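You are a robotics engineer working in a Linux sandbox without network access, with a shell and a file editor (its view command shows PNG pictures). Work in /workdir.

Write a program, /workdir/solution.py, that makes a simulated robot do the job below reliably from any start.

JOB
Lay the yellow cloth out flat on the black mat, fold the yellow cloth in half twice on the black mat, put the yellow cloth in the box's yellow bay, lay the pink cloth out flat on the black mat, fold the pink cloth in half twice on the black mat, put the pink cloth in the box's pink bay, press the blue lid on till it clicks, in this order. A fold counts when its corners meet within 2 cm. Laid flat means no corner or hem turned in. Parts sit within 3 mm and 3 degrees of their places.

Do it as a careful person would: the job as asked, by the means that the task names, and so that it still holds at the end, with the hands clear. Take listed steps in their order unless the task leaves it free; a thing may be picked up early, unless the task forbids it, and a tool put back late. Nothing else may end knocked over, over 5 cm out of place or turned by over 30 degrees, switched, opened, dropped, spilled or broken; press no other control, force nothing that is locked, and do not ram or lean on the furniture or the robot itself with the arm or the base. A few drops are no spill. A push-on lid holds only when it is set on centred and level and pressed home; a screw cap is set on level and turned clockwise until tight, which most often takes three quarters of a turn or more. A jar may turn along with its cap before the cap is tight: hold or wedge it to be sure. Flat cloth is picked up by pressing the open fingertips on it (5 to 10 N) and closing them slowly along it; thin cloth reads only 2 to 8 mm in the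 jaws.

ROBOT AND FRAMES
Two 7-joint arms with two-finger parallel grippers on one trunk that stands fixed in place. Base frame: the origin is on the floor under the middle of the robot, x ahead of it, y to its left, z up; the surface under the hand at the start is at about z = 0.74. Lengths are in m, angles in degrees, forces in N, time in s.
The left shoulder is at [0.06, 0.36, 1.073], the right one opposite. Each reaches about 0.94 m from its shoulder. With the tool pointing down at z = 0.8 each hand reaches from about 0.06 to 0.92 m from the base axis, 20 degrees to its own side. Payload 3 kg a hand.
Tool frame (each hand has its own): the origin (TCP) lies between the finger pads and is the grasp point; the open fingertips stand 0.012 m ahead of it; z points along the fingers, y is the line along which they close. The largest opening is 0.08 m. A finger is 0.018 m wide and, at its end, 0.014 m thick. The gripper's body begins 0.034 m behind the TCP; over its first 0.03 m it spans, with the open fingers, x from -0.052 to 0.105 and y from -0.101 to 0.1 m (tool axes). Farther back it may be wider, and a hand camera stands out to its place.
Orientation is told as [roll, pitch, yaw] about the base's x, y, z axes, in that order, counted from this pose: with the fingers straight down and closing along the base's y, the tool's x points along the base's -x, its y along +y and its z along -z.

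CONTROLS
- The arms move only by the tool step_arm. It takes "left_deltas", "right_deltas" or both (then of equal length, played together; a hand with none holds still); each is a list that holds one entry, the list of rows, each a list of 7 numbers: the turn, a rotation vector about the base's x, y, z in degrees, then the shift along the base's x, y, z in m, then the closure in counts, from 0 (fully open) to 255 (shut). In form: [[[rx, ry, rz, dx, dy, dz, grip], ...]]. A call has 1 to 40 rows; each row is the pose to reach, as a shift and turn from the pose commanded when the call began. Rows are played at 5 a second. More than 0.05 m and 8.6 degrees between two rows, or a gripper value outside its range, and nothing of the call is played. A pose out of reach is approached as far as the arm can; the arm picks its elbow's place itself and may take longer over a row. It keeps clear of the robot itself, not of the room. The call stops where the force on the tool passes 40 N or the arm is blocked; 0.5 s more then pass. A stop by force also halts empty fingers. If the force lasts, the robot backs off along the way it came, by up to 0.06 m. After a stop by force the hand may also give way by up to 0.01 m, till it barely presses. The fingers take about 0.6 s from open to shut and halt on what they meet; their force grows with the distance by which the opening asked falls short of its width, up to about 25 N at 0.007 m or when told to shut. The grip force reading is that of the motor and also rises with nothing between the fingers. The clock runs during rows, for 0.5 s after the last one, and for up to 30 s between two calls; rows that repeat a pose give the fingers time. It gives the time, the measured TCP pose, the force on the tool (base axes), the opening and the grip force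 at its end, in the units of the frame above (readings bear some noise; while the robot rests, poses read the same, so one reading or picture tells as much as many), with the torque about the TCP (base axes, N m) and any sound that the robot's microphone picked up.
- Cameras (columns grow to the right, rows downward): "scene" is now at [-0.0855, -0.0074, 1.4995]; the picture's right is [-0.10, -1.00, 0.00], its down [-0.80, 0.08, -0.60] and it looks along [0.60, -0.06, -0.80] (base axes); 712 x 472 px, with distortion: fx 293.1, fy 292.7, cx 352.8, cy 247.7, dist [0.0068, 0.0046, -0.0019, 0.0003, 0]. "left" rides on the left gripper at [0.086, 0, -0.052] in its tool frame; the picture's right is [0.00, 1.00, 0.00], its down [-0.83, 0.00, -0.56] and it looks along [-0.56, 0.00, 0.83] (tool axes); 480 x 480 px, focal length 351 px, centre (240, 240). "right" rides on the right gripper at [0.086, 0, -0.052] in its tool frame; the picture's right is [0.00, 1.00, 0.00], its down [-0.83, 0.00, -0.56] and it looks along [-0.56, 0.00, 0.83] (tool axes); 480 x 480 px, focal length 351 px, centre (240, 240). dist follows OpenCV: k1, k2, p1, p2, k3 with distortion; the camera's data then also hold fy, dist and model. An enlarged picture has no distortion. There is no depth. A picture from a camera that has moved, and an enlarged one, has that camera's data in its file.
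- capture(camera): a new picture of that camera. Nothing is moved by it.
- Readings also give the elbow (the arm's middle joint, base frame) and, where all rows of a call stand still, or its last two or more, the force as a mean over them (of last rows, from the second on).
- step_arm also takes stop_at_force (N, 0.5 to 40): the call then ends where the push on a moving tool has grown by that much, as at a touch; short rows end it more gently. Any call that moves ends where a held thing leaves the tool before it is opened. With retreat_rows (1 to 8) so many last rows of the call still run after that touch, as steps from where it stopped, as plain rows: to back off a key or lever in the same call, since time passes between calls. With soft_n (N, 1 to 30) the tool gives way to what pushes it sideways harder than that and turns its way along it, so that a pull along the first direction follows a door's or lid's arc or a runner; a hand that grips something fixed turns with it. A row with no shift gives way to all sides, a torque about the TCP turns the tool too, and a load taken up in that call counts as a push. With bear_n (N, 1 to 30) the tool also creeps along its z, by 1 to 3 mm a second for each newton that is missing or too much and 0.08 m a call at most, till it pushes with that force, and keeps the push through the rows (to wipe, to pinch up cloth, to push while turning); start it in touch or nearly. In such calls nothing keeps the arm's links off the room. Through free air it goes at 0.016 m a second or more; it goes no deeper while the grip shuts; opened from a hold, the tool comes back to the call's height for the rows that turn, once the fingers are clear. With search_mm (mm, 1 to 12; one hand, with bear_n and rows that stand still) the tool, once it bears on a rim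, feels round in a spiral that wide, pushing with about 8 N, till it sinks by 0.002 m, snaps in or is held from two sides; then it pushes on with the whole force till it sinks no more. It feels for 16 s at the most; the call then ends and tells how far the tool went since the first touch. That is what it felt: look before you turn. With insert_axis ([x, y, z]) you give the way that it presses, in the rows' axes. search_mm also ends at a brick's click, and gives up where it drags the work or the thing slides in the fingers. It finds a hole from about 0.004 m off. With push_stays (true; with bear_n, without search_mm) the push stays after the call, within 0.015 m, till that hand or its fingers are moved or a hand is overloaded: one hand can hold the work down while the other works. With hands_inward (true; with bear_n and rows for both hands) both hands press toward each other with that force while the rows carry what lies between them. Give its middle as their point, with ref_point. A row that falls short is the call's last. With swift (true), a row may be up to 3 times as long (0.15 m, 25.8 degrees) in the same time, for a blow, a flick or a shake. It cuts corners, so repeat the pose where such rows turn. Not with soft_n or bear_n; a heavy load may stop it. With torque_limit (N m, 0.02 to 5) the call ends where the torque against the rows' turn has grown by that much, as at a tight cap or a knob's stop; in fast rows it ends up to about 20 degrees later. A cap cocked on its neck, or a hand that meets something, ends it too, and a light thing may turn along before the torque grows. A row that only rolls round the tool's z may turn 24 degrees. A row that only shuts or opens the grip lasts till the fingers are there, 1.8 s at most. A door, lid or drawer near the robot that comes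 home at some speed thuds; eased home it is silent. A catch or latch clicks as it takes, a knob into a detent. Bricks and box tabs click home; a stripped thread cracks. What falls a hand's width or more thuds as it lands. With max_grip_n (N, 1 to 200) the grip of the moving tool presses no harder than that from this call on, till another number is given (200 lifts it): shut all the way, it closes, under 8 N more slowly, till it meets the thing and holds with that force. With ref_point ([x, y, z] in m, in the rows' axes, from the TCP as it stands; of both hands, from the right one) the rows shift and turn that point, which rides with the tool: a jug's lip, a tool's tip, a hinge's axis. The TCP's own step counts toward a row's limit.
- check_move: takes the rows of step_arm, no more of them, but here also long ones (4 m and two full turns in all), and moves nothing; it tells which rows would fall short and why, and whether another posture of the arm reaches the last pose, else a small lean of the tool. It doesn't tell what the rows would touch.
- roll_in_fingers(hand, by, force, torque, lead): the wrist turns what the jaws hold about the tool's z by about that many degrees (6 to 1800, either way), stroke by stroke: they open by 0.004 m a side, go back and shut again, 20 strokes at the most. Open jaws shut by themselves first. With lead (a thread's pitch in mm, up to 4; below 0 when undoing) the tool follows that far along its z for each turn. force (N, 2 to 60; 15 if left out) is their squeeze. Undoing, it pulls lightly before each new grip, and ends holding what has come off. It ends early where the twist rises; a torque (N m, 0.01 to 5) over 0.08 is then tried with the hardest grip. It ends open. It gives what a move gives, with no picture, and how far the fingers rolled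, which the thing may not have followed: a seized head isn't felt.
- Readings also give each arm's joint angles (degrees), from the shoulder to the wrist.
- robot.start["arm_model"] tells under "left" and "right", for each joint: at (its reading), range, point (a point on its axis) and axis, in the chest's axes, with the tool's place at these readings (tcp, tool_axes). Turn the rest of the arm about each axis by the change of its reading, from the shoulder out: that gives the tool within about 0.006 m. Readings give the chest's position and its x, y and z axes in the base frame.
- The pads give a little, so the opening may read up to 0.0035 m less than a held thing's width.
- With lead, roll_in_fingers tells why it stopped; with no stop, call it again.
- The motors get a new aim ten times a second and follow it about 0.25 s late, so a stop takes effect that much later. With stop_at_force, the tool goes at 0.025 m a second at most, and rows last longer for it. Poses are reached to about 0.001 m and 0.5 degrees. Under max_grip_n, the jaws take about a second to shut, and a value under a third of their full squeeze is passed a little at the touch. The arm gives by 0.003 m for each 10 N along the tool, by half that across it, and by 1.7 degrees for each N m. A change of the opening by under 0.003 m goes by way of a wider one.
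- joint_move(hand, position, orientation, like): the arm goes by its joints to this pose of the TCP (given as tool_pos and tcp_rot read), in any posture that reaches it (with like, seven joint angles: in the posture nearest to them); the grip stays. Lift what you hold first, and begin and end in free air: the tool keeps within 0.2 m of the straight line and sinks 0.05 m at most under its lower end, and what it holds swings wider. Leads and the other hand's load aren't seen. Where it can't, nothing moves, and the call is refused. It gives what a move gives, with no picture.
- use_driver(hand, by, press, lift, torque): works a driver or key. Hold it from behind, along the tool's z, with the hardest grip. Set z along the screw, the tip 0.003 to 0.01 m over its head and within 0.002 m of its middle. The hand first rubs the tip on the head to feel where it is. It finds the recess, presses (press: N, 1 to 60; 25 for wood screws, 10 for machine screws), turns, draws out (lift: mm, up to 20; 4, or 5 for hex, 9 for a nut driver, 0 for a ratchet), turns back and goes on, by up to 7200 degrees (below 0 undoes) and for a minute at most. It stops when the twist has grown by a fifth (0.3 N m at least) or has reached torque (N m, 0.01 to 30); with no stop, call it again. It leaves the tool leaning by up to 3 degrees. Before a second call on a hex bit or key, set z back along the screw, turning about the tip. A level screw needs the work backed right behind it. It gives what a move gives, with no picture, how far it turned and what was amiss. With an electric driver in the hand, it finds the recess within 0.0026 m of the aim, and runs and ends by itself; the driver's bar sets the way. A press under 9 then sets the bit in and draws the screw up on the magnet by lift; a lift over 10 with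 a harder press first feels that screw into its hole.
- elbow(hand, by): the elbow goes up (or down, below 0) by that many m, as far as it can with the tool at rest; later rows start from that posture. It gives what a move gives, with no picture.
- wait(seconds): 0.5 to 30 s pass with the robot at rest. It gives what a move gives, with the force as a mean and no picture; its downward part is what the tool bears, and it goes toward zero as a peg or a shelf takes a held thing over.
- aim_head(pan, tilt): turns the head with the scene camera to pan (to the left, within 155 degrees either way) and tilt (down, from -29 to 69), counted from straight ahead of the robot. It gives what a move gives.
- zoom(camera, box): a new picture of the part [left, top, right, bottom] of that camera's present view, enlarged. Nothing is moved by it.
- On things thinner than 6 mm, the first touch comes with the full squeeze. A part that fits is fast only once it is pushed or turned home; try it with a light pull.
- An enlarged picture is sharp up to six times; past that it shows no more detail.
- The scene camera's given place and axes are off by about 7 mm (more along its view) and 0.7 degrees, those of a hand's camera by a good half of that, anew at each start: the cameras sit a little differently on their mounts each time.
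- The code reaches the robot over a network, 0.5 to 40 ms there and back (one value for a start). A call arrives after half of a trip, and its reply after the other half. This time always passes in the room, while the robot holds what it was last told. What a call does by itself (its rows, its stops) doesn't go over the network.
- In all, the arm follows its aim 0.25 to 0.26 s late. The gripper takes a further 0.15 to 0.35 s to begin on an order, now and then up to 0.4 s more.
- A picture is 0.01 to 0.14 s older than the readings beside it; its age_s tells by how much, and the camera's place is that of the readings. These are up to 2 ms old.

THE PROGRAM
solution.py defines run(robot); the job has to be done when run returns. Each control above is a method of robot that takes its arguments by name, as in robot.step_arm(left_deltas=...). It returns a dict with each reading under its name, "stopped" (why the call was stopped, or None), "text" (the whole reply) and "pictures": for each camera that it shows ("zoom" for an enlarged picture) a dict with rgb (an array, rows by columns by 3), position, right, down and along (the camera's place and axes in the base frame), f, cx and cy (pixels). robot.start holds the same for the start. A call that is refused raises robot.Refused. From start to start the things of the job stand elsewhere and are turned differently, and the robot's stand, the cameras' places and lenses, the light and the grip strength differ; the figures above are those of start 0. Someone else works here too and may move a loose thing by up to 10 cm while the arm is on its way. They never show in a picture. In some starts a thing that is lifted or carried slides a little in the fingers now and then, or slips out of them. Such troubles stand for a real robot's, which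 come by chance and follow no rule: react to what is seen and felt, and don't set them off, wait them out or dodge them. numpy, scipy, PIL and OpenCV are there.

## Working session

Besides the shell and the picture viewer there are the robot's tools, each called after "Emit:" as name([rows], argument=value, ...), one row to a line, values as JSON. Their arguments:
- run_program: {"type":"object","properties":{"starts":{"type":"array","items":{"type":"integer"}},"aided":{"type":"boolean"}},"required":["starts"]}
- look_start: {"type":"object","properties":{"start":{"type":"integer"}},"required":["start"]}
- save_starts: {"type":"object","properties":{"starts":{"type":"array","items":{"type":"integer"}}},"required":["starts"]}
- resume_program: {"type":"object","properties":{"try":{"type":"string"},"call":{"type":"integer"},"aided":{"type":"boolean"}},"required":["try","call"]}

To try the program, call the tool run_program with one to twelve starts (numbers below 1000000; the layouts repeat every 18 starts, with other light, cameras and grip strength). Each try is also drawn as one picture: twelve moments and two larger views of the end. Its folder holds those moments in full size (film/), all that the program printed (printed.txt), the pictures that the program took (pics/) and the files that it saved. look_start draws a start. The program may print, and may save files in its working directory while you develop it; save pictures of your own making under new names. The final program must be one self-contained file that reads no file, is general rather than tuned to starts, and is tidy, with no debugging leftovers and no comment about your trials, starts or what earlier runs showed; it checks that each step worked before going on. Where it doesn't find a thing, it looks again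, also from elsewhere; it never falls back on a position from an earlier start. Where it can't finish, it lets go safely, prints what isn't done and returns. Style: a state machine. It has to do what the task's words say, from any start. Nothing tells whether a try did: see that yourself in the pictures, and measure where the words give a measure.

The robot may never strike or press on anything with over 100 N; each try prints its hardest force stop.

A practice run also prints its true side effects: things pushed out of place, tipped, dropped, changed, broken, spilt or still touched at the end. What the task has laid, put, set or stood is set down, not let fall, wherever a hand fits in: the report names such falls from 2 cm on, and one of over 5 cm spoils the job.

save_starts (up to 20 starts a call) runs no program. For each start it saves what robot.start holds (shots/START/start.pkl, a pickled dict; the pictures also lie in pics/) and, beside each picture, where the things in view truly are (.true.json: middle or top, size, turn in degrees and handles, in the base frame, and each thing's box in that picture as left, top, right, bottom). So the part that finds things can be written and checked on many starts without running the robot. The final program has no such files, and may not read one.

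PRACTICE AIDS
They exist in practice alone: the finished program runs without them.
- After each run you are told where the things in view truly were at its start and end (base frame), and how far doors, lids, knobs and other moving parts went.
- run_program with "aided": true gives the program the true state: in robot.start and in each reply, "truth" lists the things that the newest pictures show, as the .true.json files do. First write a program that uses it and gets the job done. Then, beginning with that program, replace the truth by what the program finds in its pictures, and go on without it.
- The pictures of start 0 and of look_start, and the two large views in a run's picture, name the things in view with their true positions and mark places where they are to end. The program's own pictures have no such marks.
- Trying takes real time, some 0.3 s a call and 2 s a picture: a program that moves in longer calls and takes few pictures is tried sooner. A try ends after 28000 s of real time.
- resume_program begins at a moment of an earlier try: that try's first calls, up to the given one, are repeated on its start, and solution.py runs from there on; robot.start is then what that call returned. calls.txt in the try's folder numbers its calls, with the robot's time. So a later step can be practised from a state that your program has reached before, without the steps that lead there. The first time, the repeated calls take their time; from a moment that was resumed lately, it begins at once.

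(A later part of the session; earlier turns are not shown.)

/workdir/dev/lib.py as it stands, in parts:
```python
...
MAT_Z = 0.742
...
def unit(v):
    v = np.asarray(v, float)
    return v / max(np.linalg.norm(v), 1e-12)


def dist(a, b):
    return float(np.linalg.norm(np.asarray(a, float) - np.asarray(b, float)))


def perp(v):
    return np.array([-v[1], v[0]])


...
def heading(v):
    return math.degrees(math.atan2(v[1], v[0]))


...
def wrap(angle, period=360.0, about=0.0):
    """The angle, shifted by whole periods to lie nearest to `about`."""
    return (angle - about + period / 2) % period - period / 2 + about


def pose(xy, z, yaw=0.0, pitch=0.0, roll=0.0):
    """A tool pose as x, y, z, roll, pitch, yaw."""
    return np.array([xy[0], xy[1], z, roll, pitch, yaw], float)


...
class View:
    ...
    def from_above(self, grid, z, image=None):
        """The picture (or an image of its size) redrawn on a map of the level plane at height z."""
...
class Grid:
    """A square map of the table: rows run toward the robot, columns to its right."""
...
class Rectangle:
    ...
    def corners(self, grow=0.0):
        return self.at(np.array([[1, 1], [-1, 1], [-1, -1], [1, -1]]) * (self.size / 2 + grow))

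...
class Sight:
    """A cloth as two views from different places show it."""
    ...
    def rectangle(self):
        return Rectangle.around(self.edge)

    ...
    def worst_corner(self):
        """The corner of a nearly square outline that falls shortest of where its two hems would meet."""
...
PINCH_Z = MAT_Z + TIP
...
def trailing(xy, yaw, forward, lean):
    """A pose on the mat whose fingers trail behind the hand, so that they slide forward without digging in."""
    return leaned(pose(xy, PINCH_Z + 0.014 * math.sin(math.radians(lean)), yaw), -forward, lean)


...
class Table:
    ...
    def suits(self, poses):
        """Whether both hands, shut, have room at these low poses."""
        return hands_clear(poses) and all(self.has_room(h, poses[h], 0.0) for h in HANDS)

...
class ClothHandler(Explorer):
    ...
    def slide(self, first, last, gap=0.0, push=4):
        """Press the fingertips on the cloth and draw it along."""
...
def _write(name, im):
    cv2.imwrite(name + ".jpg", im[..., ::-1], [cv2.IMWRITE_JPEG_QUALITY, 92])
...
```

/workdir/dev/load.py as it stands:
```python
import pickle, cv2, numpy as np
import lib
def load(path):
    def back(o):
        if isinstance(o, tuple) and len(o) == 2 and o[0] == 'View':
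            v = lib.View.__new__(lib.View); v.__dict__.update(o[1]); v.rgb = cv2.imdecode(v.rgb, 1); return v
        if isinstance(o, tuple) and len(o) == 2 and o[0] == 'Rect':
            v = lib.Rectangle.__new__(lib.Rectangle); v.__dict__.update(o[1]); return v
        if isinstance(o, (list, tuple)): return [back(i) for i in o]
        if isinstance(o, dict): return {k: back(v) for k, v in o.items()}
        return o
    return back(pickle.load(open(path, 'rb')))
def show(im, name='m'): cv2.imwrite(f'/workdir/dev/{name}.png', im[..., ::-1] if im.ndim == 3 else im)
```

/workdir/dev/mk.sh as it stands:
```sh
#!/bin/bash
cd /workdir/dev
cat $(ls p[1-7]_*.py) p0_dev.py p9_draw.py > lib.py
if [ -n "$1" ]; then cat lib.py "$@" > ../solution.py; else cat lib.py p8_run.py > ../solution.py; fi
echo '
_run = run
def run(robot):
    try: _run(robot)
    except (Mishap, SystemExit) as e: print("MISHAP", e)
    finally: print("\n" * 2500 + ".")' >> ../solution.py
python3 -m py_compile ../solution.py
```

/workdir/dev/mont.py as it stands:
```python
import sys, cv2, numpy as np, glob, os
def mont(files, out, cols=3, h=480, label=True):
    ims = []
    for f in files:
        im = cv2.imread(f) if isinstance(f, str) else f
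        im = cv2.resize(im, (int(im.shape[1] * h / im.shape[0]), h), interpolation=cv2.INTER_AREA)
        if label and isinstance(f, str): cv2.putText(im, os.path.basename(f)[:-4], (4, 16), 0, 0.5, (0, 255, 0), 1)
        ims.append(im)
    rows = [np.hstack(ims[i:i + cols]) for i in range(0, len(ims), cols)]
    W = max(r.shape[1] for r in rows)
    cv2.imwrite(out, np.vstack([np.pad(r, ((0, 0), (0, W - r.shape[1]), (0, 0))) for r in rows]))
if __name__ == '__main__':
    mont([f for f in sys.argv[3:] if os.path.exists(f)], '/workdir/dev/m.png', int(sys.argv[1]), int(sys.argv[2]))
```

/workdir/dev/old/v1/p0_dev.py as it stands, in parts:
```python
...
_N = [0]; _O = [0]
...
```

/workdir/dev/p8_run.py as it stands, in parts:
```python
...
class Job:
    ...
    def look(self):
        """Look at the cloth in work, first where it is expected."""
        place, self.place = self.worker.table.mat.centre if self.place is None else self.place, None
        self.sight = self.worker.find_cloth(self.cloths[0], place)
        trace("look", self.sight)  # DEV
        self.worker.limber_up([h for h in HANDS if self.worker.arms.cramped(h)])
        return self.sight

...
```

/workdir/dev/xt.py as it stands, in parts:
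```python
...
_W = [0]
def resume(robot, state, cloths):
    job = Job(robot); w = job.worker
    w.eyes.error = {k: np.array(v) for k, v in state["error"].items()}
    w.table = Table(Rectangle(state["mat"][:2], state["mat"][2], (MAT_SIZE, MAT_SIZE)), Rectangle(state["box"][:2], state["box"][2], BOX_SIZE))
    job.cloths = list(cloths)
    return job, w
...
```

View /workdir/dev/m.png

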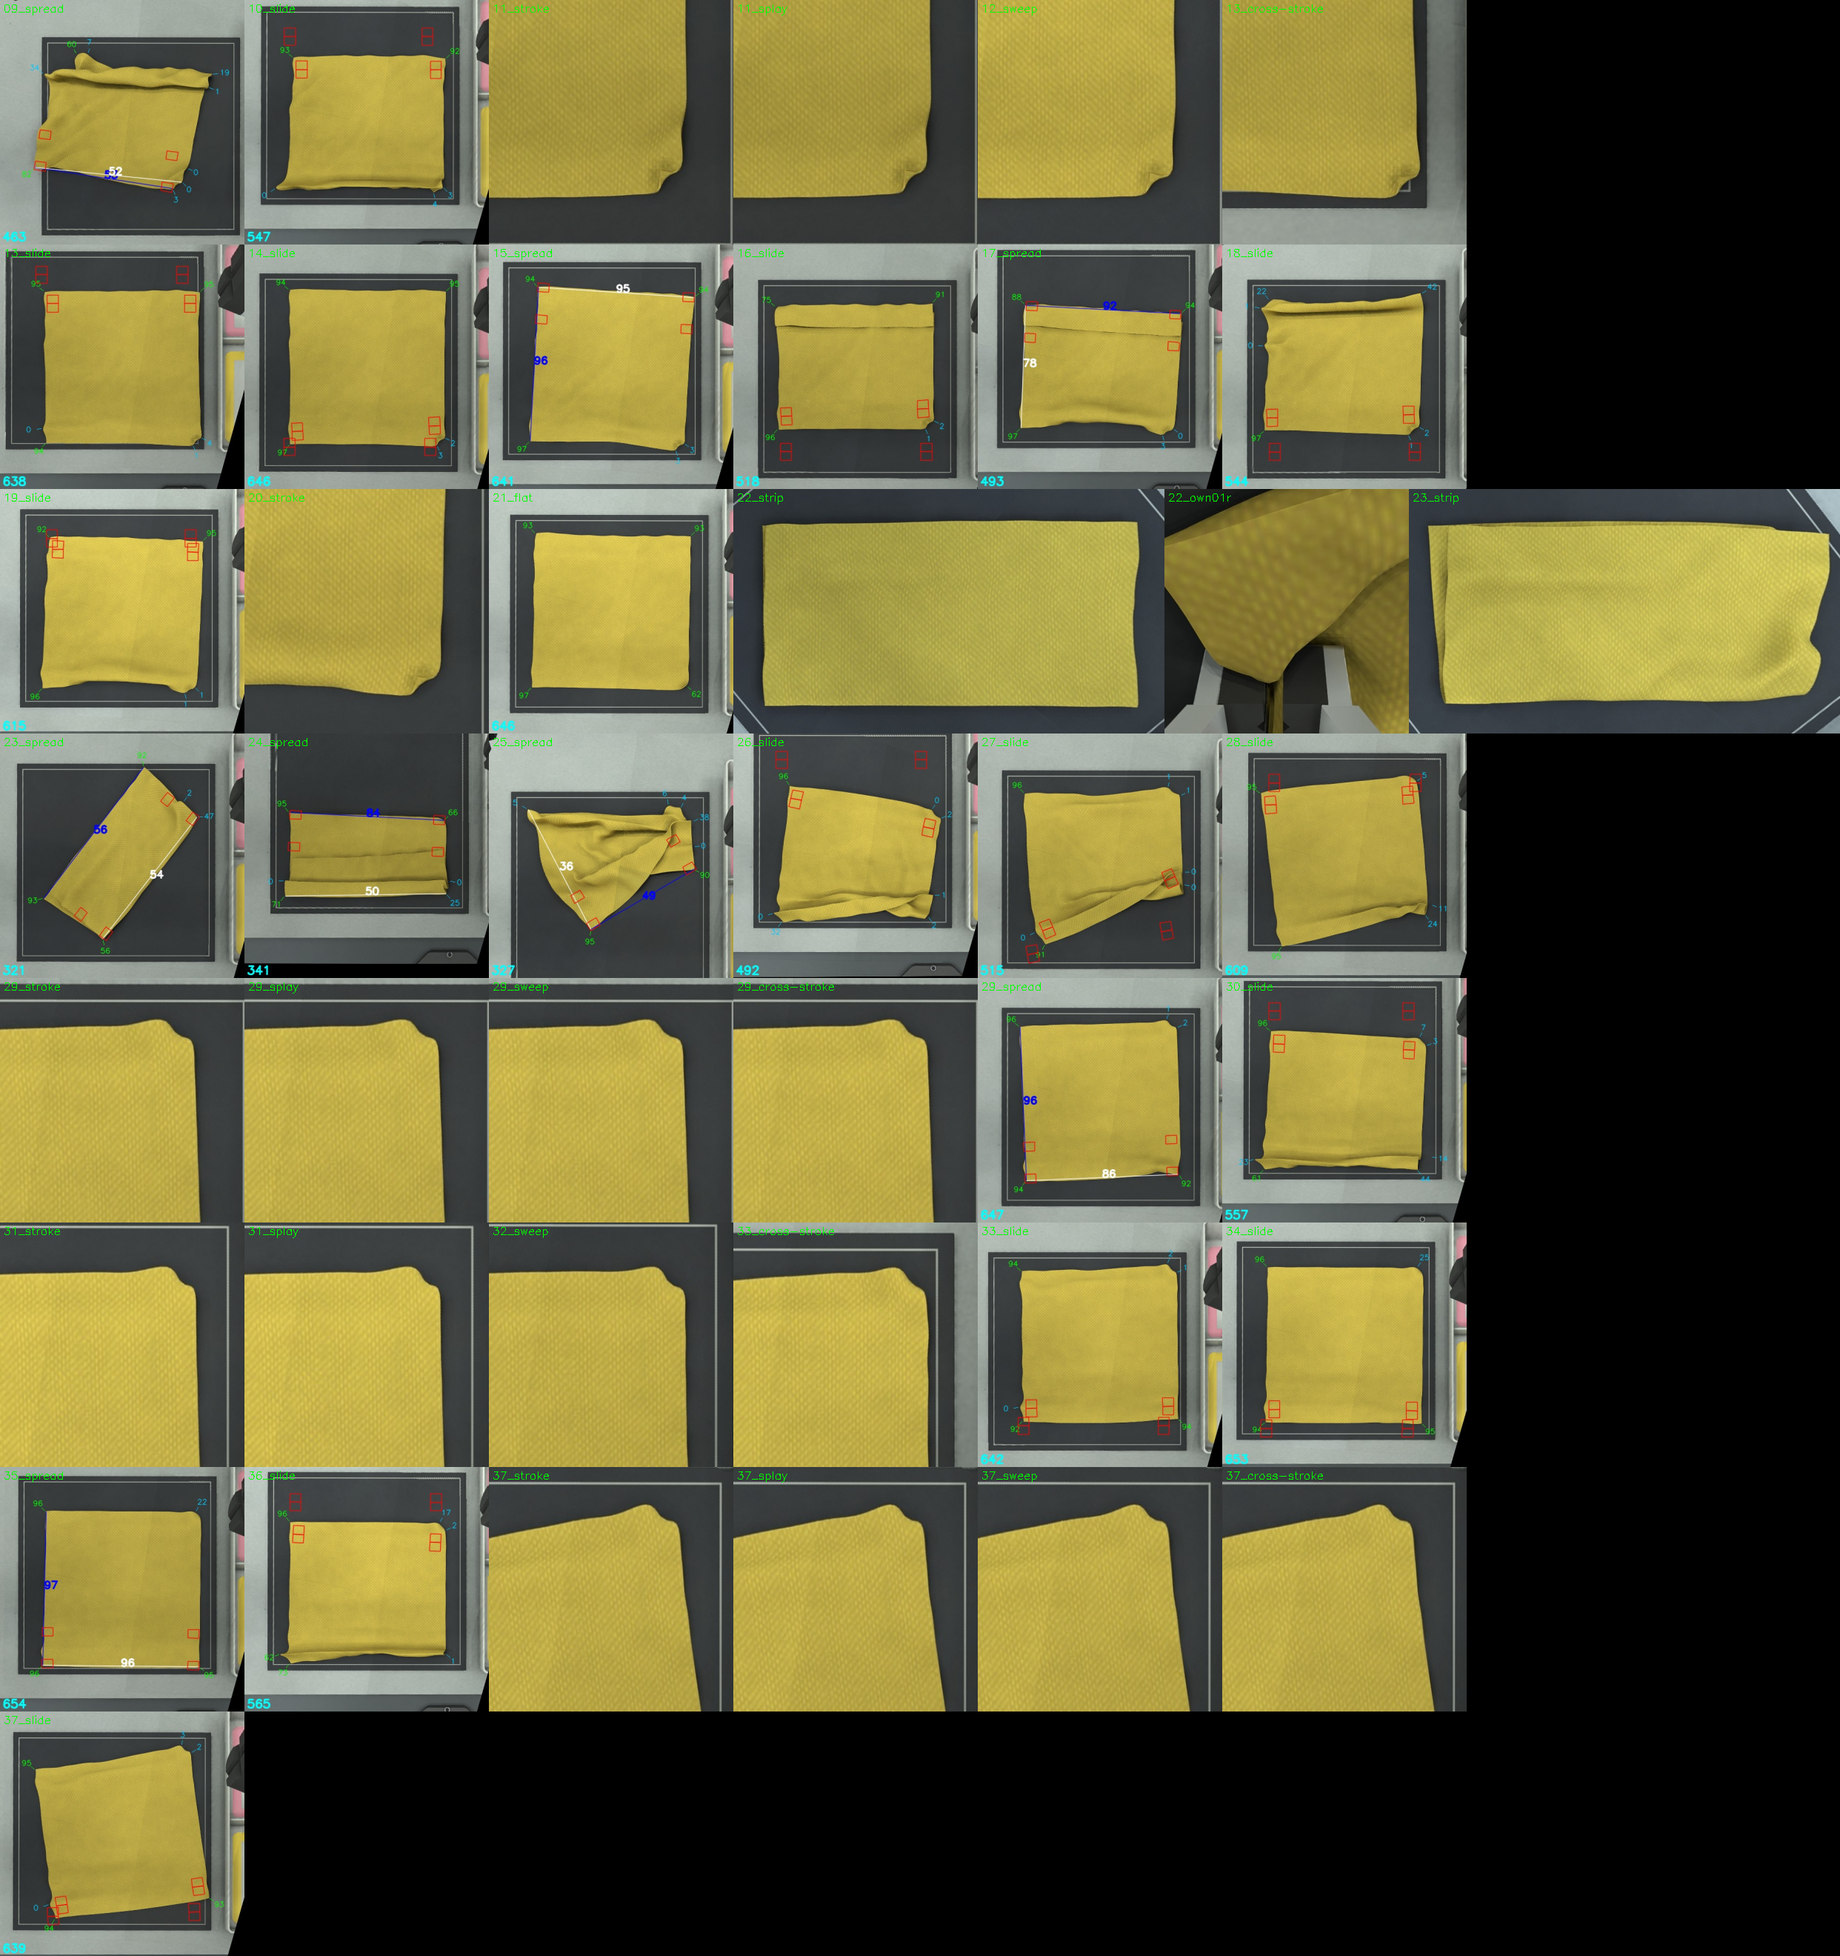

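```bash
cd /workdir/dev; rm -f m.png; d=../runs/119_start101; python3 mont.py 4 500 $(ls -tr $d/*.jpg | sed -n '1,9p'); grep -n 'spread 8' -A16 $d/printed.txt | cut -c1-250 | sed -E 's/e\[[^]]*\]//g'
```

```text
148:   spread 8
149-   . t=226.9 r336 L [0.585, 0.239, 1.048] [-24, 18, 0] F[-1, 0, 0] w0.0376 g0  R [0.587, -0.002, 1.052] [24, 19, 0] F[0, 0, 0] w0.0375 g0  {'max_grip_n': 200} 
150-   . t=229.6 r337 L [0.611, 0.171, 0.825] [0, 0, -65] F[0, 0, -1] w0.0376 g0  R [0.694, 0.001, 0.83] [0, 0, 115] F[0, 0, 0] w0.0375 g0  {'swift': True} 
151-   . t=230.9 r339 L [0.611, 0.172, 0.758] [0, 0, -65] F[0, 0, 2] w0.0380 g0  R [0.695, 0.002, 0.76] [0, 0, 115] F[0, 0, 0] w0.0375 g0   
152-   . t=232.0 r340 L [0.611, 0.172, 0.757] [0, 0, -65] F[0, 0, 5] w0.0380 g0  R [0.695, 0.002, 0.756] [0, 0, 115] F[-1, -1, 3] w0.0377 g0  {'bear_n': 5} 
153-   . t=235.3 r347 L [0.61, 0.172, 0.757] [0, 0, -65] F[-3, 0, 6] w0.0000 g11  R [0.695, 0.003, 0.756] [0, 0, 115] F[1, 1, 5] w0.0029 g10  {'bear_n': 5, 'max_grip_n': 9} 
154-widths [0.0, 0.0029]
155-   . t=236.4 r349 L [0.61, 0.173, 0.77] [0, 0, -65] F[1, 0, 0] w0.0000 g12  R [0.694, 0.002, 0.767] [0, 0, 115] F[-1, 0, 0] w0.0028 g10   
156-lifted [0.0, 0.0028]
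157-   . t=237.2 r350 L [0.609, 0.164, 0.791] [0, 0, -65] F[0, 0, 0] w0.0000 g11  R [0.694, 0.002, 0.767] [0, 0, 115] F[0, 0, 0] w0.0028 g10   
158-   . t=238.5 r352 L [0.608, 0.164, 0.792] [0, 0, -65] F[0, 0, -1] w0.0456 g0  R [0.694, 0.002, 0.767] [0, 0, 115] F[0, -1, 1] w0.0028 g10  {'max_grip_n': 9} 
159-   . t=239.6 r354 L [0.609, 0.164, 0.757] [0, 0, -65] F[0, 0, 0] w0.0456 g0  R [0.694, 0.002, 0.767] [0, 0, 115] F[-1, 0, 0] w0.0028 g10   
160-   . t=240.7 r356 L [0.609, 0.164, 0.756] [0, 0, -66] F[-1, 1, 6] w0.0456 g0  R [0.694, 0.002, 0.767] [0, 0, 115] F[0, 0, 0] w0.0028 g10  {'bear_n': 5} 
161-   . t=244.6 r364 L [0.609, 0.162, 0.757] [0, 0, -66] F[-2, 0, 5] w0.0028 g11  R [0.694, 0.002, 0.767] [0, 0, 115] F[0, 1, 0] w0.0028 g10  {'bear_n': 5, 'max_grip_n': 9} 
162-widths [0.0028]
163-   . t=245.8 r366 L [0.608, 0.164, 0.768] [0, 0, -66] F[0, 0, 0] w0.0027 g11  R [0.694, 0.002, 0.767] [0, 0, 115] F[-1, 0, -1] w0.0028 g10   
164-lifted [0.0027]
```

View /workdir/dev/m.png

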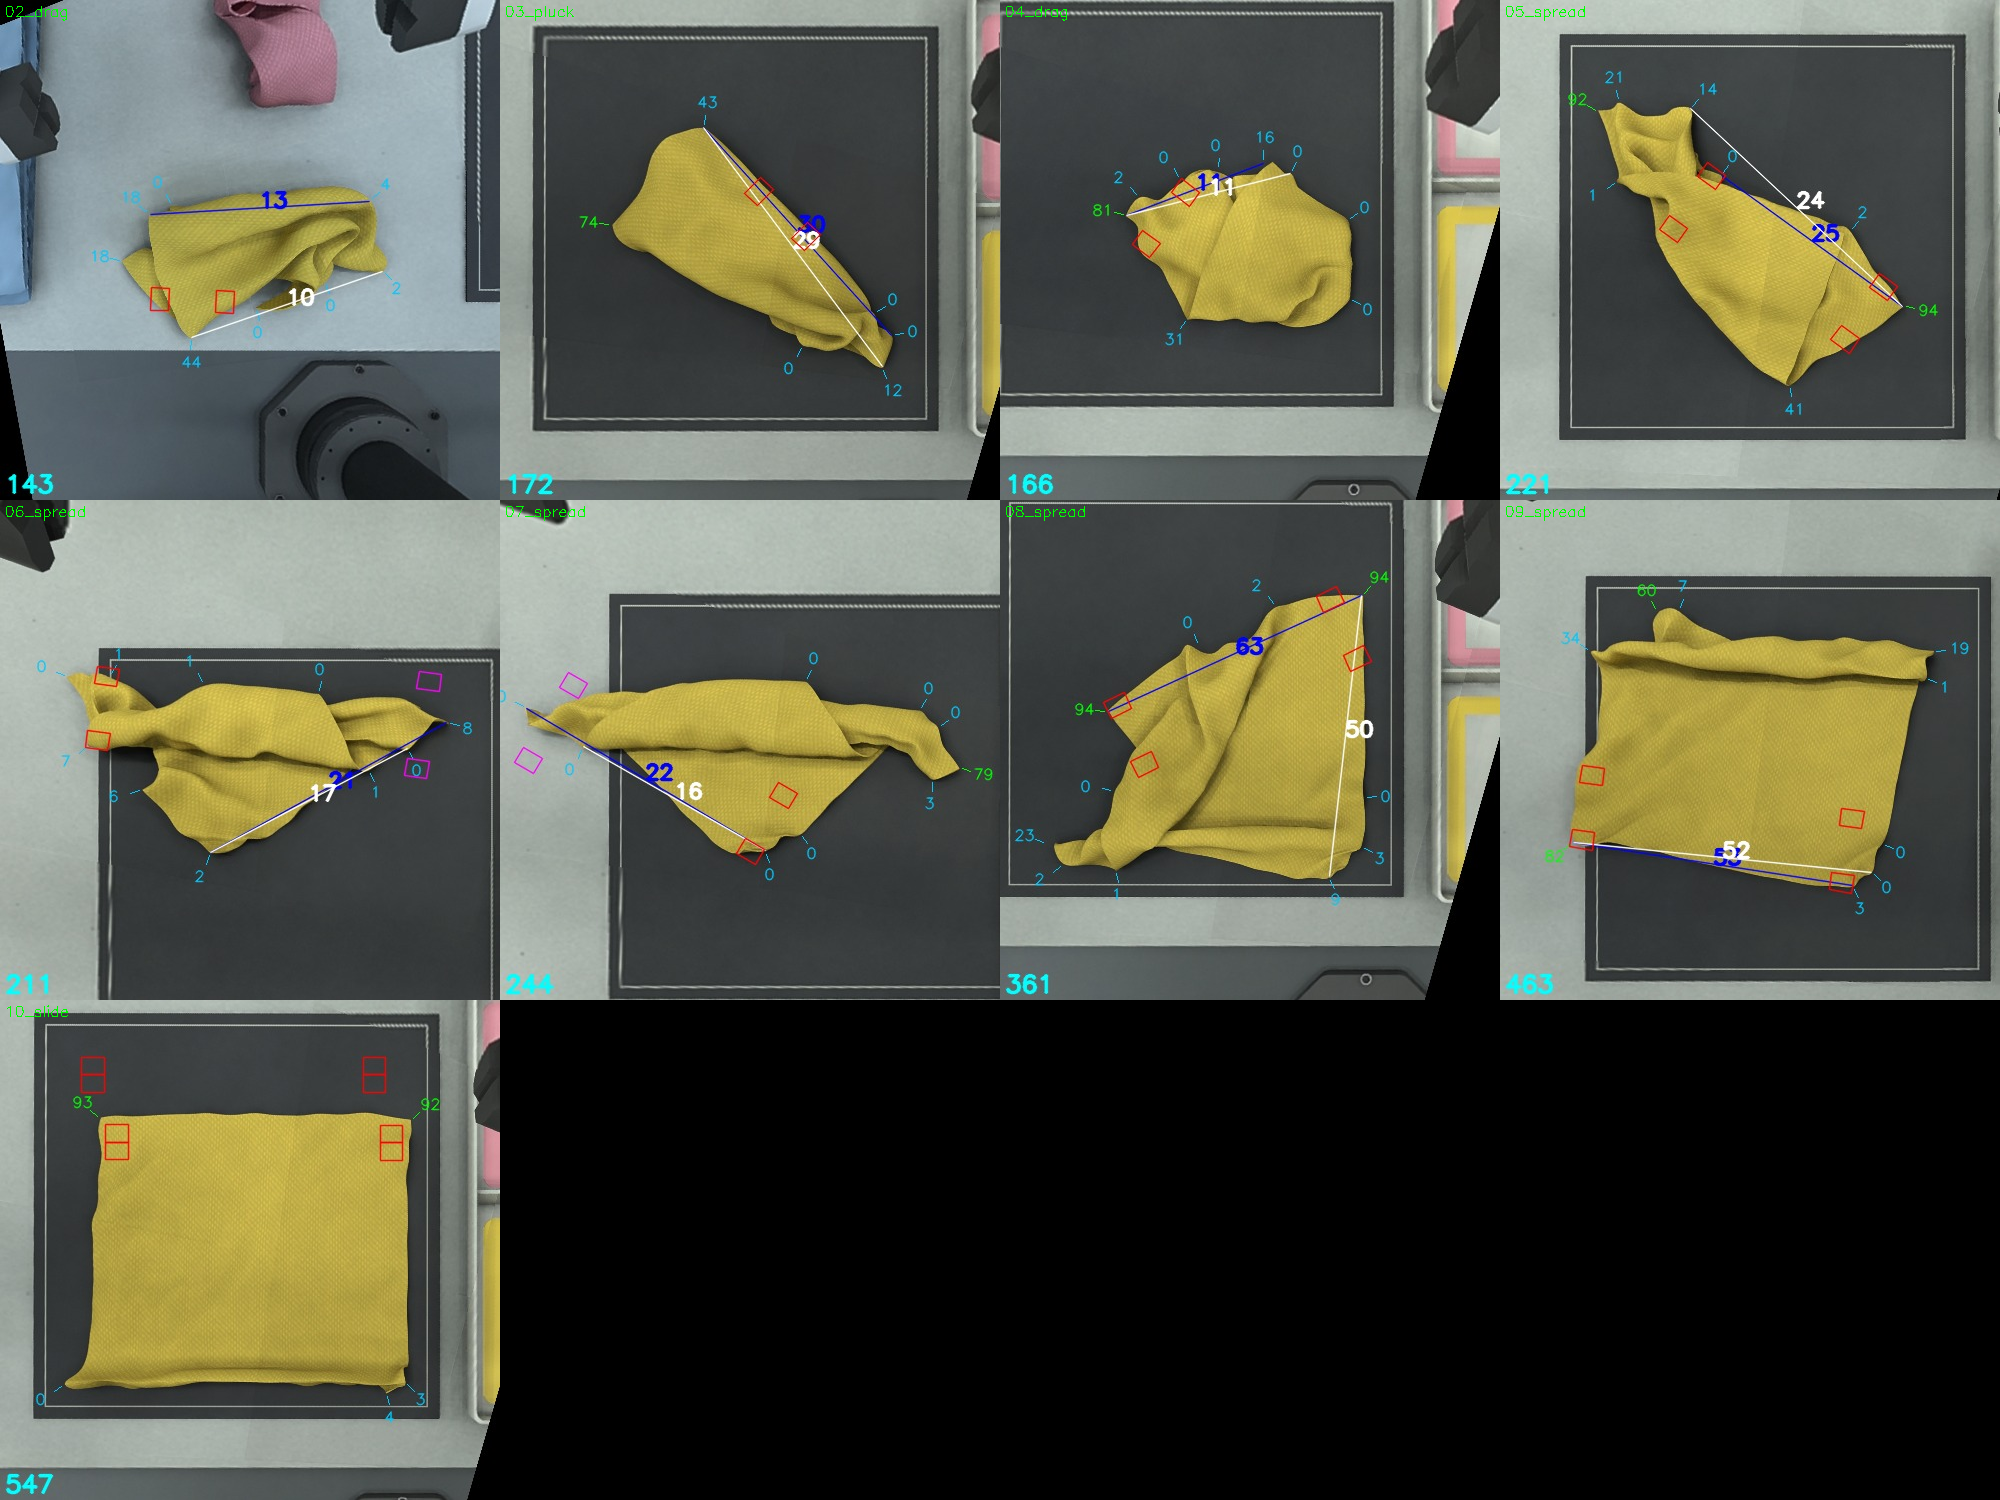

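```bash
cd /workdir/dev; cat > t12.py <<'E'
from load import *
from lib import *
import glob
ims=[]
for n,c in ((9,None),(11,(0.518,-0.008)),(20,(0.5227,-0.0094)),(21,(0.5227,-0.0094)),(29,(0.783,-0.006)),(34,(0.78,-0.02))):
    d=load(f'../runs/119_start101/{n:02d}_sight.pkl'); s=Sight(d['views'],'yellow')
    if c is None: c=max(s.edge,key=lambda p:p[0]-p[1])
    c=min(s.edge,key=lambda p:dist(p,c)); c=c+unit(s.centre-c)*0.012
    ims.append(np.vstack([v.from_above(Grid(c,0.028,0.00017),MAT_Z+0.004) for v in s.views]))
im=np.hstack(ims); g=im.astype(float); im=np.clip((g-g.mean())*1.6+g.mean(),0,255).astype(np.uint8)
show(im)
E
rm -f m.png; python3 t12.py; grep -n '^STATE flatten 1[01] \|^STATE fold_again' ../runs/119_start10[01]/printed.txt; grep -n ' 30[5-9]\.' ../runs/119_start101/calls.txt | head -30
```

```text
../runs/119_start100/printed.txt:194:STATE flatten 10 t 282
../runs/119_start100/printed.txt:206:STATE flatten 11 t 297
../runs/119_start100/printed.txt:243:STATE fold_again 1 t 347
../runs/119_start100/printed.txt:471:STATE fold_again 2 t 676
../runs/119_start100/printed.txt:696:STATE flatten 10 t 1008
../runs/119_start100/printed.txt:720:STATE fold_again 1 t 1040
../runs/119_start100/printed.txt:738:STATE fold_again 2 t 1061
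../runs/119_start101/printed.txt:205:STATE flatten 10 t 308
../runs/119_start101/printed.txt:220:STATE flatten 11 t 326
../runs/119_start101/printed.txt:379:STATE fold_again 1 t 536
215:215 306.6 s step_arm
216:216 307.9 s step_arm
```

View /workdir/dev/m.png

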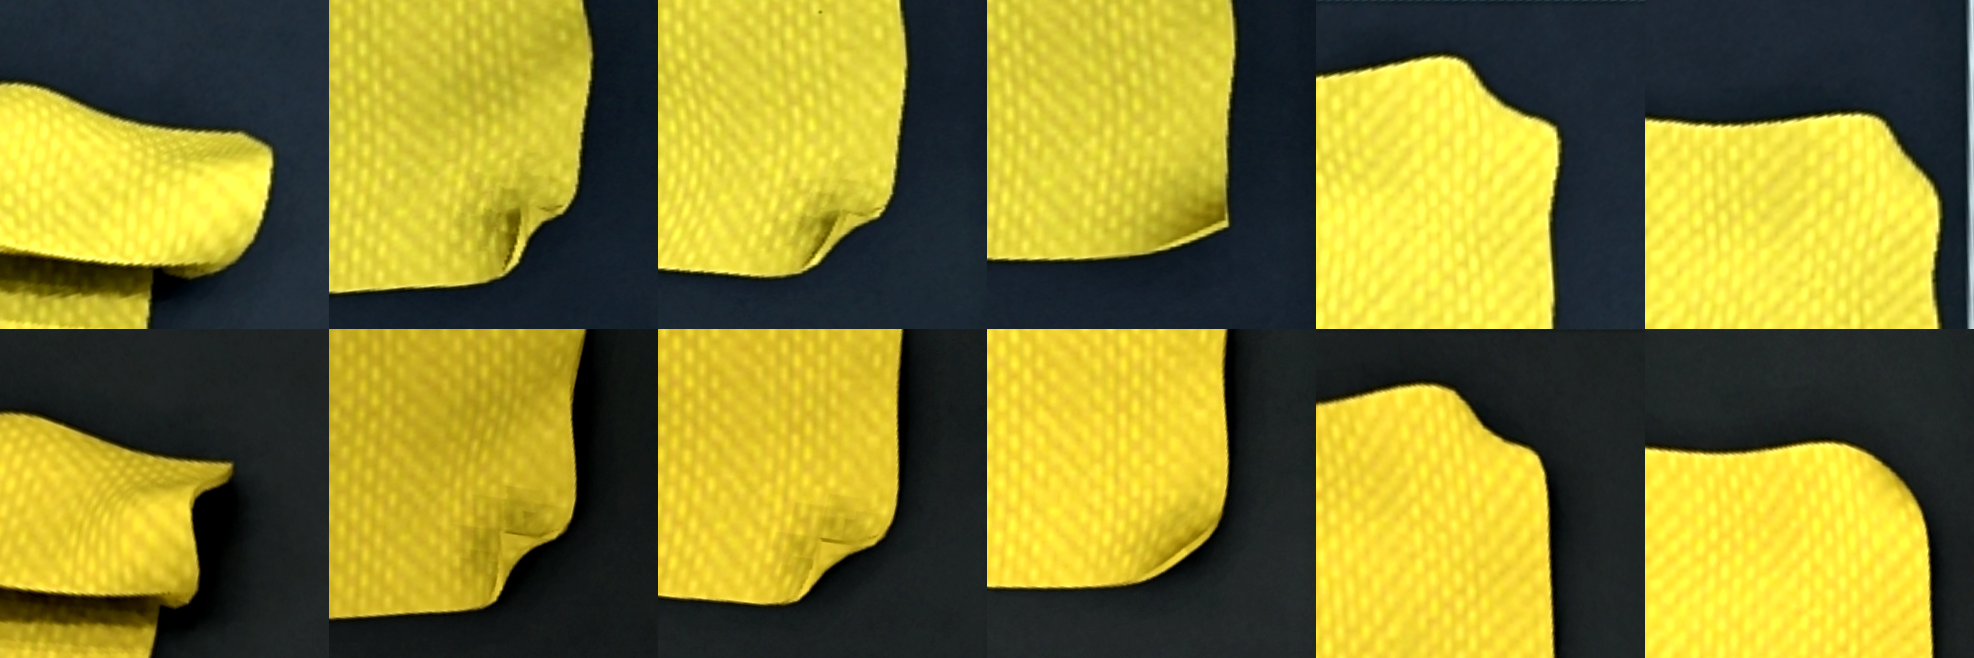

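```bash
cd /workdir/dev; grep RESTORE ../runs/119_start10[01]/printed.txt | sed -E 's/.*start(10[01]).*RESTORE/S\1 =/' >> xt.py; tail -2 xt.py | cut -c1-100
cat > xk.py <<'E'
def knot_pic(job, c0, n=""):
    s = job.look(); e = s.worst_corner()
    c = min(s.rectangle.corners(), key=lambda q: dist(q, c0)); out = unit(c - s.centre); c = max(s.edge, key=lambda p: p @ out) - 0.01 * out
    _W[0] += 1; im = np.hstack([v.from_above(Grid(c, 0.03, 0.00025), MAT_Z + 0.004) for v in s.views])
    _write("%02d_k%02d%s" % (_N[0], _W[0], n), im)
    print("@ KNOT", n, e.corner.round(3), round(e.depth, 4), "area %.4f" % s.area); return s, e
def plough(w, e, d, push, lean, start=0.04, turn=0, pin=0.16, end=-0.004, side=0.0, h="right"):
    """stroke in direction d over the flap tip"""
    o = "left" if h == "right" else "right"
    tip = e.corner - 0.016 * e.out + side * perp(d)
    a, b = tip - d * start, tip + d * 0.025
    yaw = wrap(heading(d) + turn, 180, 45 if h == "right" else -45)
    pinp = tip - d * 0.2 - e.out * 0.01
    first, last = ({h: trailing(p, yaw, d, lean), o: pose(pinp, PINCH_Z, wrap(heading(d), 180, -45 if h == "right" else 45))} for p in (a, b))
    print("suits", w.table.suits(first), w.table.suits(last))
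    w.slide(first, last, push=push)
E
cat > e53.py <<'E'
def run(robot):
    job, w = resume(robot, S101, ["yellow"]); arms = w.arms
    s, e = knot_pic(job, (0.51, -0.01), "start")
    for name, f in (("diag8", lambda: plough(w, e, unit(e.out + [0, -0.5]), 8, 0)), ("hem8", lambda: plough(w, e, np.array([0, -1.0]), 8, 0))):
        f(); s, e2 = knot_pic(job, e.corner, name)
        if dist(e2.corner, e.corner) > 0.08 or e2.depth < 0.005: break
        e = e2
E
./mk.sh p8_run.py xt.py xh.py xk.py e53.py
```

```text
S100 = {'error': {'scene': [0.00047, -0.00228, -0.00097, 0.00447, 0.00764, -0.00136], 'left': [-0.00
S101 = {'error': {'scene': [0.0002, -0.00164, 0.00727, 0.00143, 0.00077, -0.0129], 'left': [-0.00316
```

Emit:
resume_program(try="119_start101", call=216)

```text
start 101: the program ran to its end; ended at 327 s after 17 calls; force stops 3, the hardest at 40 N; side effects: none; picture: runs/120_start101/film.png
truly, at the start (base frame, m): yellow cloth middle [0.527, 0.451, 0.759]; black mat top [0.645, 0.12, 0.742], turned -90.0 degrees; box's yellow bay top [0.567, -0.155, 0.744], turned -90.0 degrees; pink cloth middle [0.72, 0.447, 0.756]; box's pink bay top [0.742, -0.155, 0.744], turned -90.0 degrees; blue lid middle [0.665, -0.369, 0.757], turned -84.0 degrees; grey wipe box middle [0.655, -0.155, 0.76], turned -90.0 degrees
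truly, at the end (base frame, m): yellow cloth middle [0.673, 0.38, 0.751]; black mat top [0.645, 0.12, 0.742], turned -90.0 degrees; pink cloth middle [0.722, 0.447, 0.755]; box's pink bay top [0.743, -0.154, 0.744], turned -90.0 degrees; blue lid middle [0.665, -0.369, 0.757], turned -84.0 degrees; folded work t-shirt middle [0.671, 0.768, 0.749], turned -91.0 degrees; folded work t-shirt middle [0.675, 0.778, 0.769], turned -89.0 degrees


































































































































































































































































































































































































































































































































































































































































































































































































































































































































































































































































































































































































































































































































































































































































































































































































































































































































































































































































































































































































































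































































































































































































































































































































































































































































































































































.
```

```bash
cd /workdir/dev; cat > kk.sh <<'E'
#!/bin/bash
rm -f m.png; F=""; for d in $(ls -d ../runs/* | tail -${1:-1}); do grep '^@\|suits\|MISH\|Error\|STOP' $d/printed.txt | sed -E 's/e\[[^]]*\]//g' | cut -c1-220; F="$F $(ls -tr $d/*.jpg)"; done; python3 mont.py ${2:-4} ${3:-240} $F; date
E
chmod +x kk.sh; ./kk.sh
```

```text
@ KNOT start [0.486 0.276] 0.0783 area 0.0243
suits False True
MISHAP a pose was out of reach
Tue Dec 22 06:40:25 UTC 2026
```

View /workdir/dev/m.png

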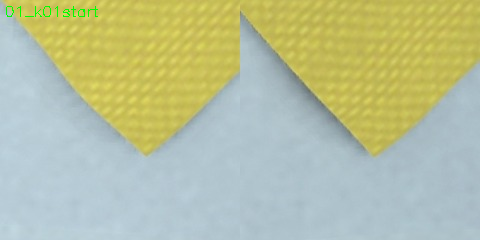

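```bash
cd /workdir/dev; ls; wc -l p*.py; cat mk.sh; cat p8_run.py
```

```text
e30.py
e31.py
e32.py
e33.py
e34.py
e35.py
e36.py
e37.py
e38.py
e39.py
e40.py
e41.py
e42.py
e43.py
e44.py
e45.py
e46.py
e47.py
e48.py
e49.py
e50.py
e51.py
e52.py
e53.py
kk.sh
last.sh
lib.py
lidlog.sh
load.py
log.sh
m.png
mk.sh
mont.py
old
p0_dev.py
p1_core.py
p2_cloth.py
p3_box.py
p4_plan.py
p5_hands.py
p6_judge.py
p8_run.py
p9_draw.py
show.sh
t1.py
t10.py
t11.py
t12.py
t2.py
t3.py
t4.py
t5.py
t6.py
t7.py
t8.py
t9.py
variant.txt
xg.py
xh.py
xk.py
xt.py
    67 p0_dev.py
   488 p1_core.py
   302 p2_cloth.py
   135 p3_box.py
   280 p4_plan.py
   502 p5_hands.py
    90 p6_judge.py
   229 p8_run.py
    22 p9_draw.py
  2115 total
#!/bin/bash
cd /workdir/dev
cat $(ls p[1-7]_*.py) p0_dev.py p9_draw.py > lib.py
if [ -n "$1" ]; then cat lib.py "$@" > ../solution.py; else cat lib.py p8_run.py > ../solution.py; fi
echo '
_run = run
def run(robot):
    try: _run(robot)
    except (Mishap, SystemExit) as e: print("MISHAP", e)
    finally: print("\n" * 2500 + ".")' >> ../solution.py
python3 -m py_compile ../solution.py


# ---------------------------------------------------------------- the job

class Job:
    """The state machine: each state does or checks one step and names the next state."""

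    MOST_PASSES = {"survey": 3, "begin_cloth": 3, "flatten": 70, "fold_once": 10, "check_strip": 20, "fold_again": 12,
                   "check_packet": 20, "stow": 8, "check_bay": 10, "close_box": 16, "check_lid": 4}
    AFTER_MISHAP = {"fold_once": "flatten", "fold_again": "check_strip", "stow": "check_packet"}

    def __init__(self, robot):
        self.robot = robot
        self.worker = Worker(robot)
        self.cloths = ["yellow", "pink"]
        self.closed = False
        self.passes = collections.Counter()
        self.sight = None
        self.place = None
        self.record = Record()

    def run(self, state="survey"):
        while state:
            self.passes[state] += 1
            if self.passes[state] > self.MOST_PASSES[state]:
                break
            try:
                trace("STATE", state, self.passes[state], "t", round(self.worker.arms.reply["time_s"]))  # DEV
                state = getattr(self, state)()
            except (Mishap, self.robot.Refused) as trouble:
                print(f"{state}: {trouble}")
                self.let_go()
                state = self.AFTER_MISHAP.get(state, state)
        self.report()

    def let_go(self):
        """Set down whatever is held and raise the hands."""
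        worker, self.sight = self.worker, None
        self.record.mishaps += 1
        try:
            if not self.cloths and worker.holds_lid():
                worker.lay_lid_aside()
            worker.put_down()
        except (Mishap, self.robot.Refused) as trouble:
            print(f"letting go: {trouble}")

    def report(self):
        undone = [f"folding the {colour} cloth and putting it in its bay" for colour in self.cloths]
        undone += [] if self.closed else ["pressing the lid on"]
        print("Not done: " + "; ".join(undone) if undone else "Done: both cloths are folded and boxed, the lid is on.")

    def look(self):
        """Look at the cloth in work, first where it is expected."""
        place, self.place = self.worker.table.mat.centre if self.place is None else self.place, None
        self.sight = self.worker.find_cloth(self.cloths[0], place)
        trace("look", self.sight)  # DEV
        self.worker.limber_up([h for h in HANDS if self.worker.arms.cramped(h)])
        return self.sight

    def look_for_lid(self):
        hint = None if self.place is None else Rectangle(self.place, self.worker.table.box.yaw, BOX_SIZE)
        self.place = None
        lid = self.worker.find_lid(hint)
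        trace("lid", lid)  # DEV
        return lid

    # ---- the states

    def survey(self):
        worker = self.worker
        worker.table = Table(worker.find_mat(), None)
        worker.table.box = worker.find_box()
        trace("state", worker)  # DEV
        return "begin_cloth"

    def begin_cloth(self):
        self.record = Record()
        self.sight = self.worker.find_cloth(self.cloths[0])
        return "flatten"

    def flatten(self):
        """One move toward a flat cloth on the mat."""
        sight, self.sight = self.sight or self.look(), None
        if is_flat(sight) and lies_on(self.worker.table.mat, sight):
            self.sight, self.record = sight, Record()
            trace("img", "flat", draw_sight(sight))  # DEV
            return "fold_once"
        self.place = sight.centre
        if not (self.turn_corner_out(sight) or self.smooth(sight)):
            self.lay_anew(sight)
        self.place = None
        return "flatten"

    def turn_corner_out(self, sight):
        """Try the next remedy on a turned corner; False if there is no such corner or no remedy left."""
        worker, table, ear = self.worker, self.worker.table, turned_corner(sight)
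        while ear and self.record.remedies:
            remedy = self.record.remedies.pop(0)
            trace("ear", remedy, ear.corner, ear.depth)  # DEV
            trace("img", remedy, sight.views[1].from_above(Grid(ear.corner - ear.out * 0.06, 0.07, 0.0004), MAT_Z + 0.003))  # DEV
            if remedy in ("stroke", "cross-stroke"):
                if plan := table.plan_stroke(ear, *ear.hems[::1 if remedy == "stroke" else -1]):
                    worker.slide(*plan)
                    return True
            else:
                inset, axis, shift, gap = {"splay": (ear.depth + 0.011, perp(ear.out), 0.003, 0.04),
                                           "sweep": (2 * ear.depth + 0.022, ear.out, 0.03, 0.06)}[remedy]
                if plan := table.plan_parting(ear.corner - inset * ear.out, axis, shift * ear.out, gap):
                    worker.part_fingers(*plan, shift * ear.out, gap)
                    return True
        return False

    def smooth(self, sight):
        """Draw a nearly flat cloth along the mat; False if that promises nothing."""
        slide = self.record.worth_sliding(sight.area) and choose_slide(self.worker.table, sight)
        if slide:
            trace("img", "slide", draw_sight(sight, [Grip(p[:2], p[5]) for poses in slide for p in poses.values()], gap=0.0))  # DEV
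            self.record.slides.append(sight.area)
            self.worker.slide(*slide)
        return bool(slide)

    def lay_anew(self, sight):
        """Lift the cloth by the best hold that it offers, and lay it on the mat."""
        worker, table, last = self.worker, self.worker.table, self.record
        record = self.record = Record()
        tried = [] if last.slides else last.tried
        free = table.box.outside(sight.cells).min() > -0.01
        pluck = free and tried and not last.plucked and is_roll(sight) and choose_drag(table, sight, sight.flanks(), tried)
        if spread := free and not pluck and choose_spread(table, sight, tried):
            trace("img", "spread", draw_sight(sight, list(spread[0].grips.values()), edges=list(sight.edges())))  # DEV
            record.tried = [grip.xy for grip in spread[0].grips.values()]
            worker.spread(*spread, sight.centre, gentle=sight.area > 0.048)
            record.tried = [worker.arms.aim[h][:2] for h in HANDS]
        elif drag := pluck or free and choose_drag(table, sight, sight.tips, tried):
            trace("img", "pluck" if pluck else "drag", draw_sight(sight, [drag[1]], edges=list(sight.edges())))  # DEV
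            record.tried, record.plucked = [drag[1].xy], bool(pluck)
            worker.drag(*drag)
            record.tried = [worker.arms.aim[drag[0]][:2]]
        else:
            trace("img", "fetch", draw_sight(sight))  # DEV
            worker.fetch(sight)

    def fold_once(self):
        self.worker.fold_square(self.sight)
        return "check_strip"

    def check_strip(self):
        sight = self.look()
        trace("shape", "strip", sight)  # DEV
        good = is_strip(sight) and lies_on(self.worker.table.mat, sight)
        return "fold_again" if good and self.record.mishaps < 3 else "flatten"

    def fold_again(self):
        self.worker.fold_strip(self.sight)
        self.record = Record()
        return "check_packet"

    def check_packet(self):
        sight = self.look()
        trace("shape", "packet", sight)  # DEV
        good = is_packet(sight) and lies_on(self.worker.table.mat, sight)
        return "stow" if good and self.record.mishaps < 4 else "flatten"

    def stow(self):
        worker = self.worker
        trace("corner", worker, self.sight.centre, Rectangle.around(self.sight.edge, SECOND_FOLD_YAW).corners()[1])  # DEV
        worker.table.box = worker.find_box(worker.table.box)
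        worker.stow(self.sight, self.cloths[0])
        self.sight = None
        return "check_bay"

    def check_bay(self):
        worker, colour = self.worker, self.cloths[0]
        worker.table.box = worker.find_box(worker.table.box)
        bay = bay_of(worker.table.box, colour)
        view = worker.look_down(bay.centre, FLOOR_Z, bay.yaw)
        trace("inbay", worker, view, bay)  # DEV
        if not lies_in_bay(view, bay, colour):
            self.place = bay.centre
            return "flatten"
        self.cloths.pop(0)
        self.passes.clear()
        return "begin_cloth" if self.cloths else "close_box"

    def close_box(self):
        worker = self.worker
        lid = self.look_for_lid()
        if lid[2] > PLATE_Z + 0.012:
            worker.take_lid(lid)
            worker.lay_lid_aside()
            self.place = worker.table.mat.centre
            return "close_box"
        worker.table.box = worker.find_box(worker.table.box)
        worker.take_lid(lid)
        worker.arms.heard = ""
        worker.seat_lid()
        clicked = worker.press_home() or worker.press_on_handle()
        worker.leave_lid()
        self.place = worker.table.box.centre
        return "check_lid" if clicked else "close_box"

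    def check_lid(self):
        lid, box = self.look_for_lid(), self.worker.table.box
        trace("lid off", lid[:2] - box.centre, wrap(lid[5] - box.yaw, 180))  # DEV
        if abs(lid[2] - HOME_PLATE_Z) > 0.008 or lid[3:5].any():
            return "close_box"
        self.closed = True
        self.worker.go_to({})
        return None


class Record:
    """What has been tried on the cloth since its last step forward."""

    def __init__(self):
        self.tried = []
        self.slides = []
        self.remedies = ["stroke", "splay", "sweep", "cross-stroke"]
        self.plucked = False
        self.mishaps = 0

    def worth_sliding(self, area):
        """Whether the cloth is open enough for a slide, and the slides so far have helped."""
        gaining = not self.slides or (len(self.slides) < 3 and area > min(self.slides[-1] + 0.001, 0.061))
        return area > 0.047 and gaining


def run(robot):
    Job(robot).run()
```

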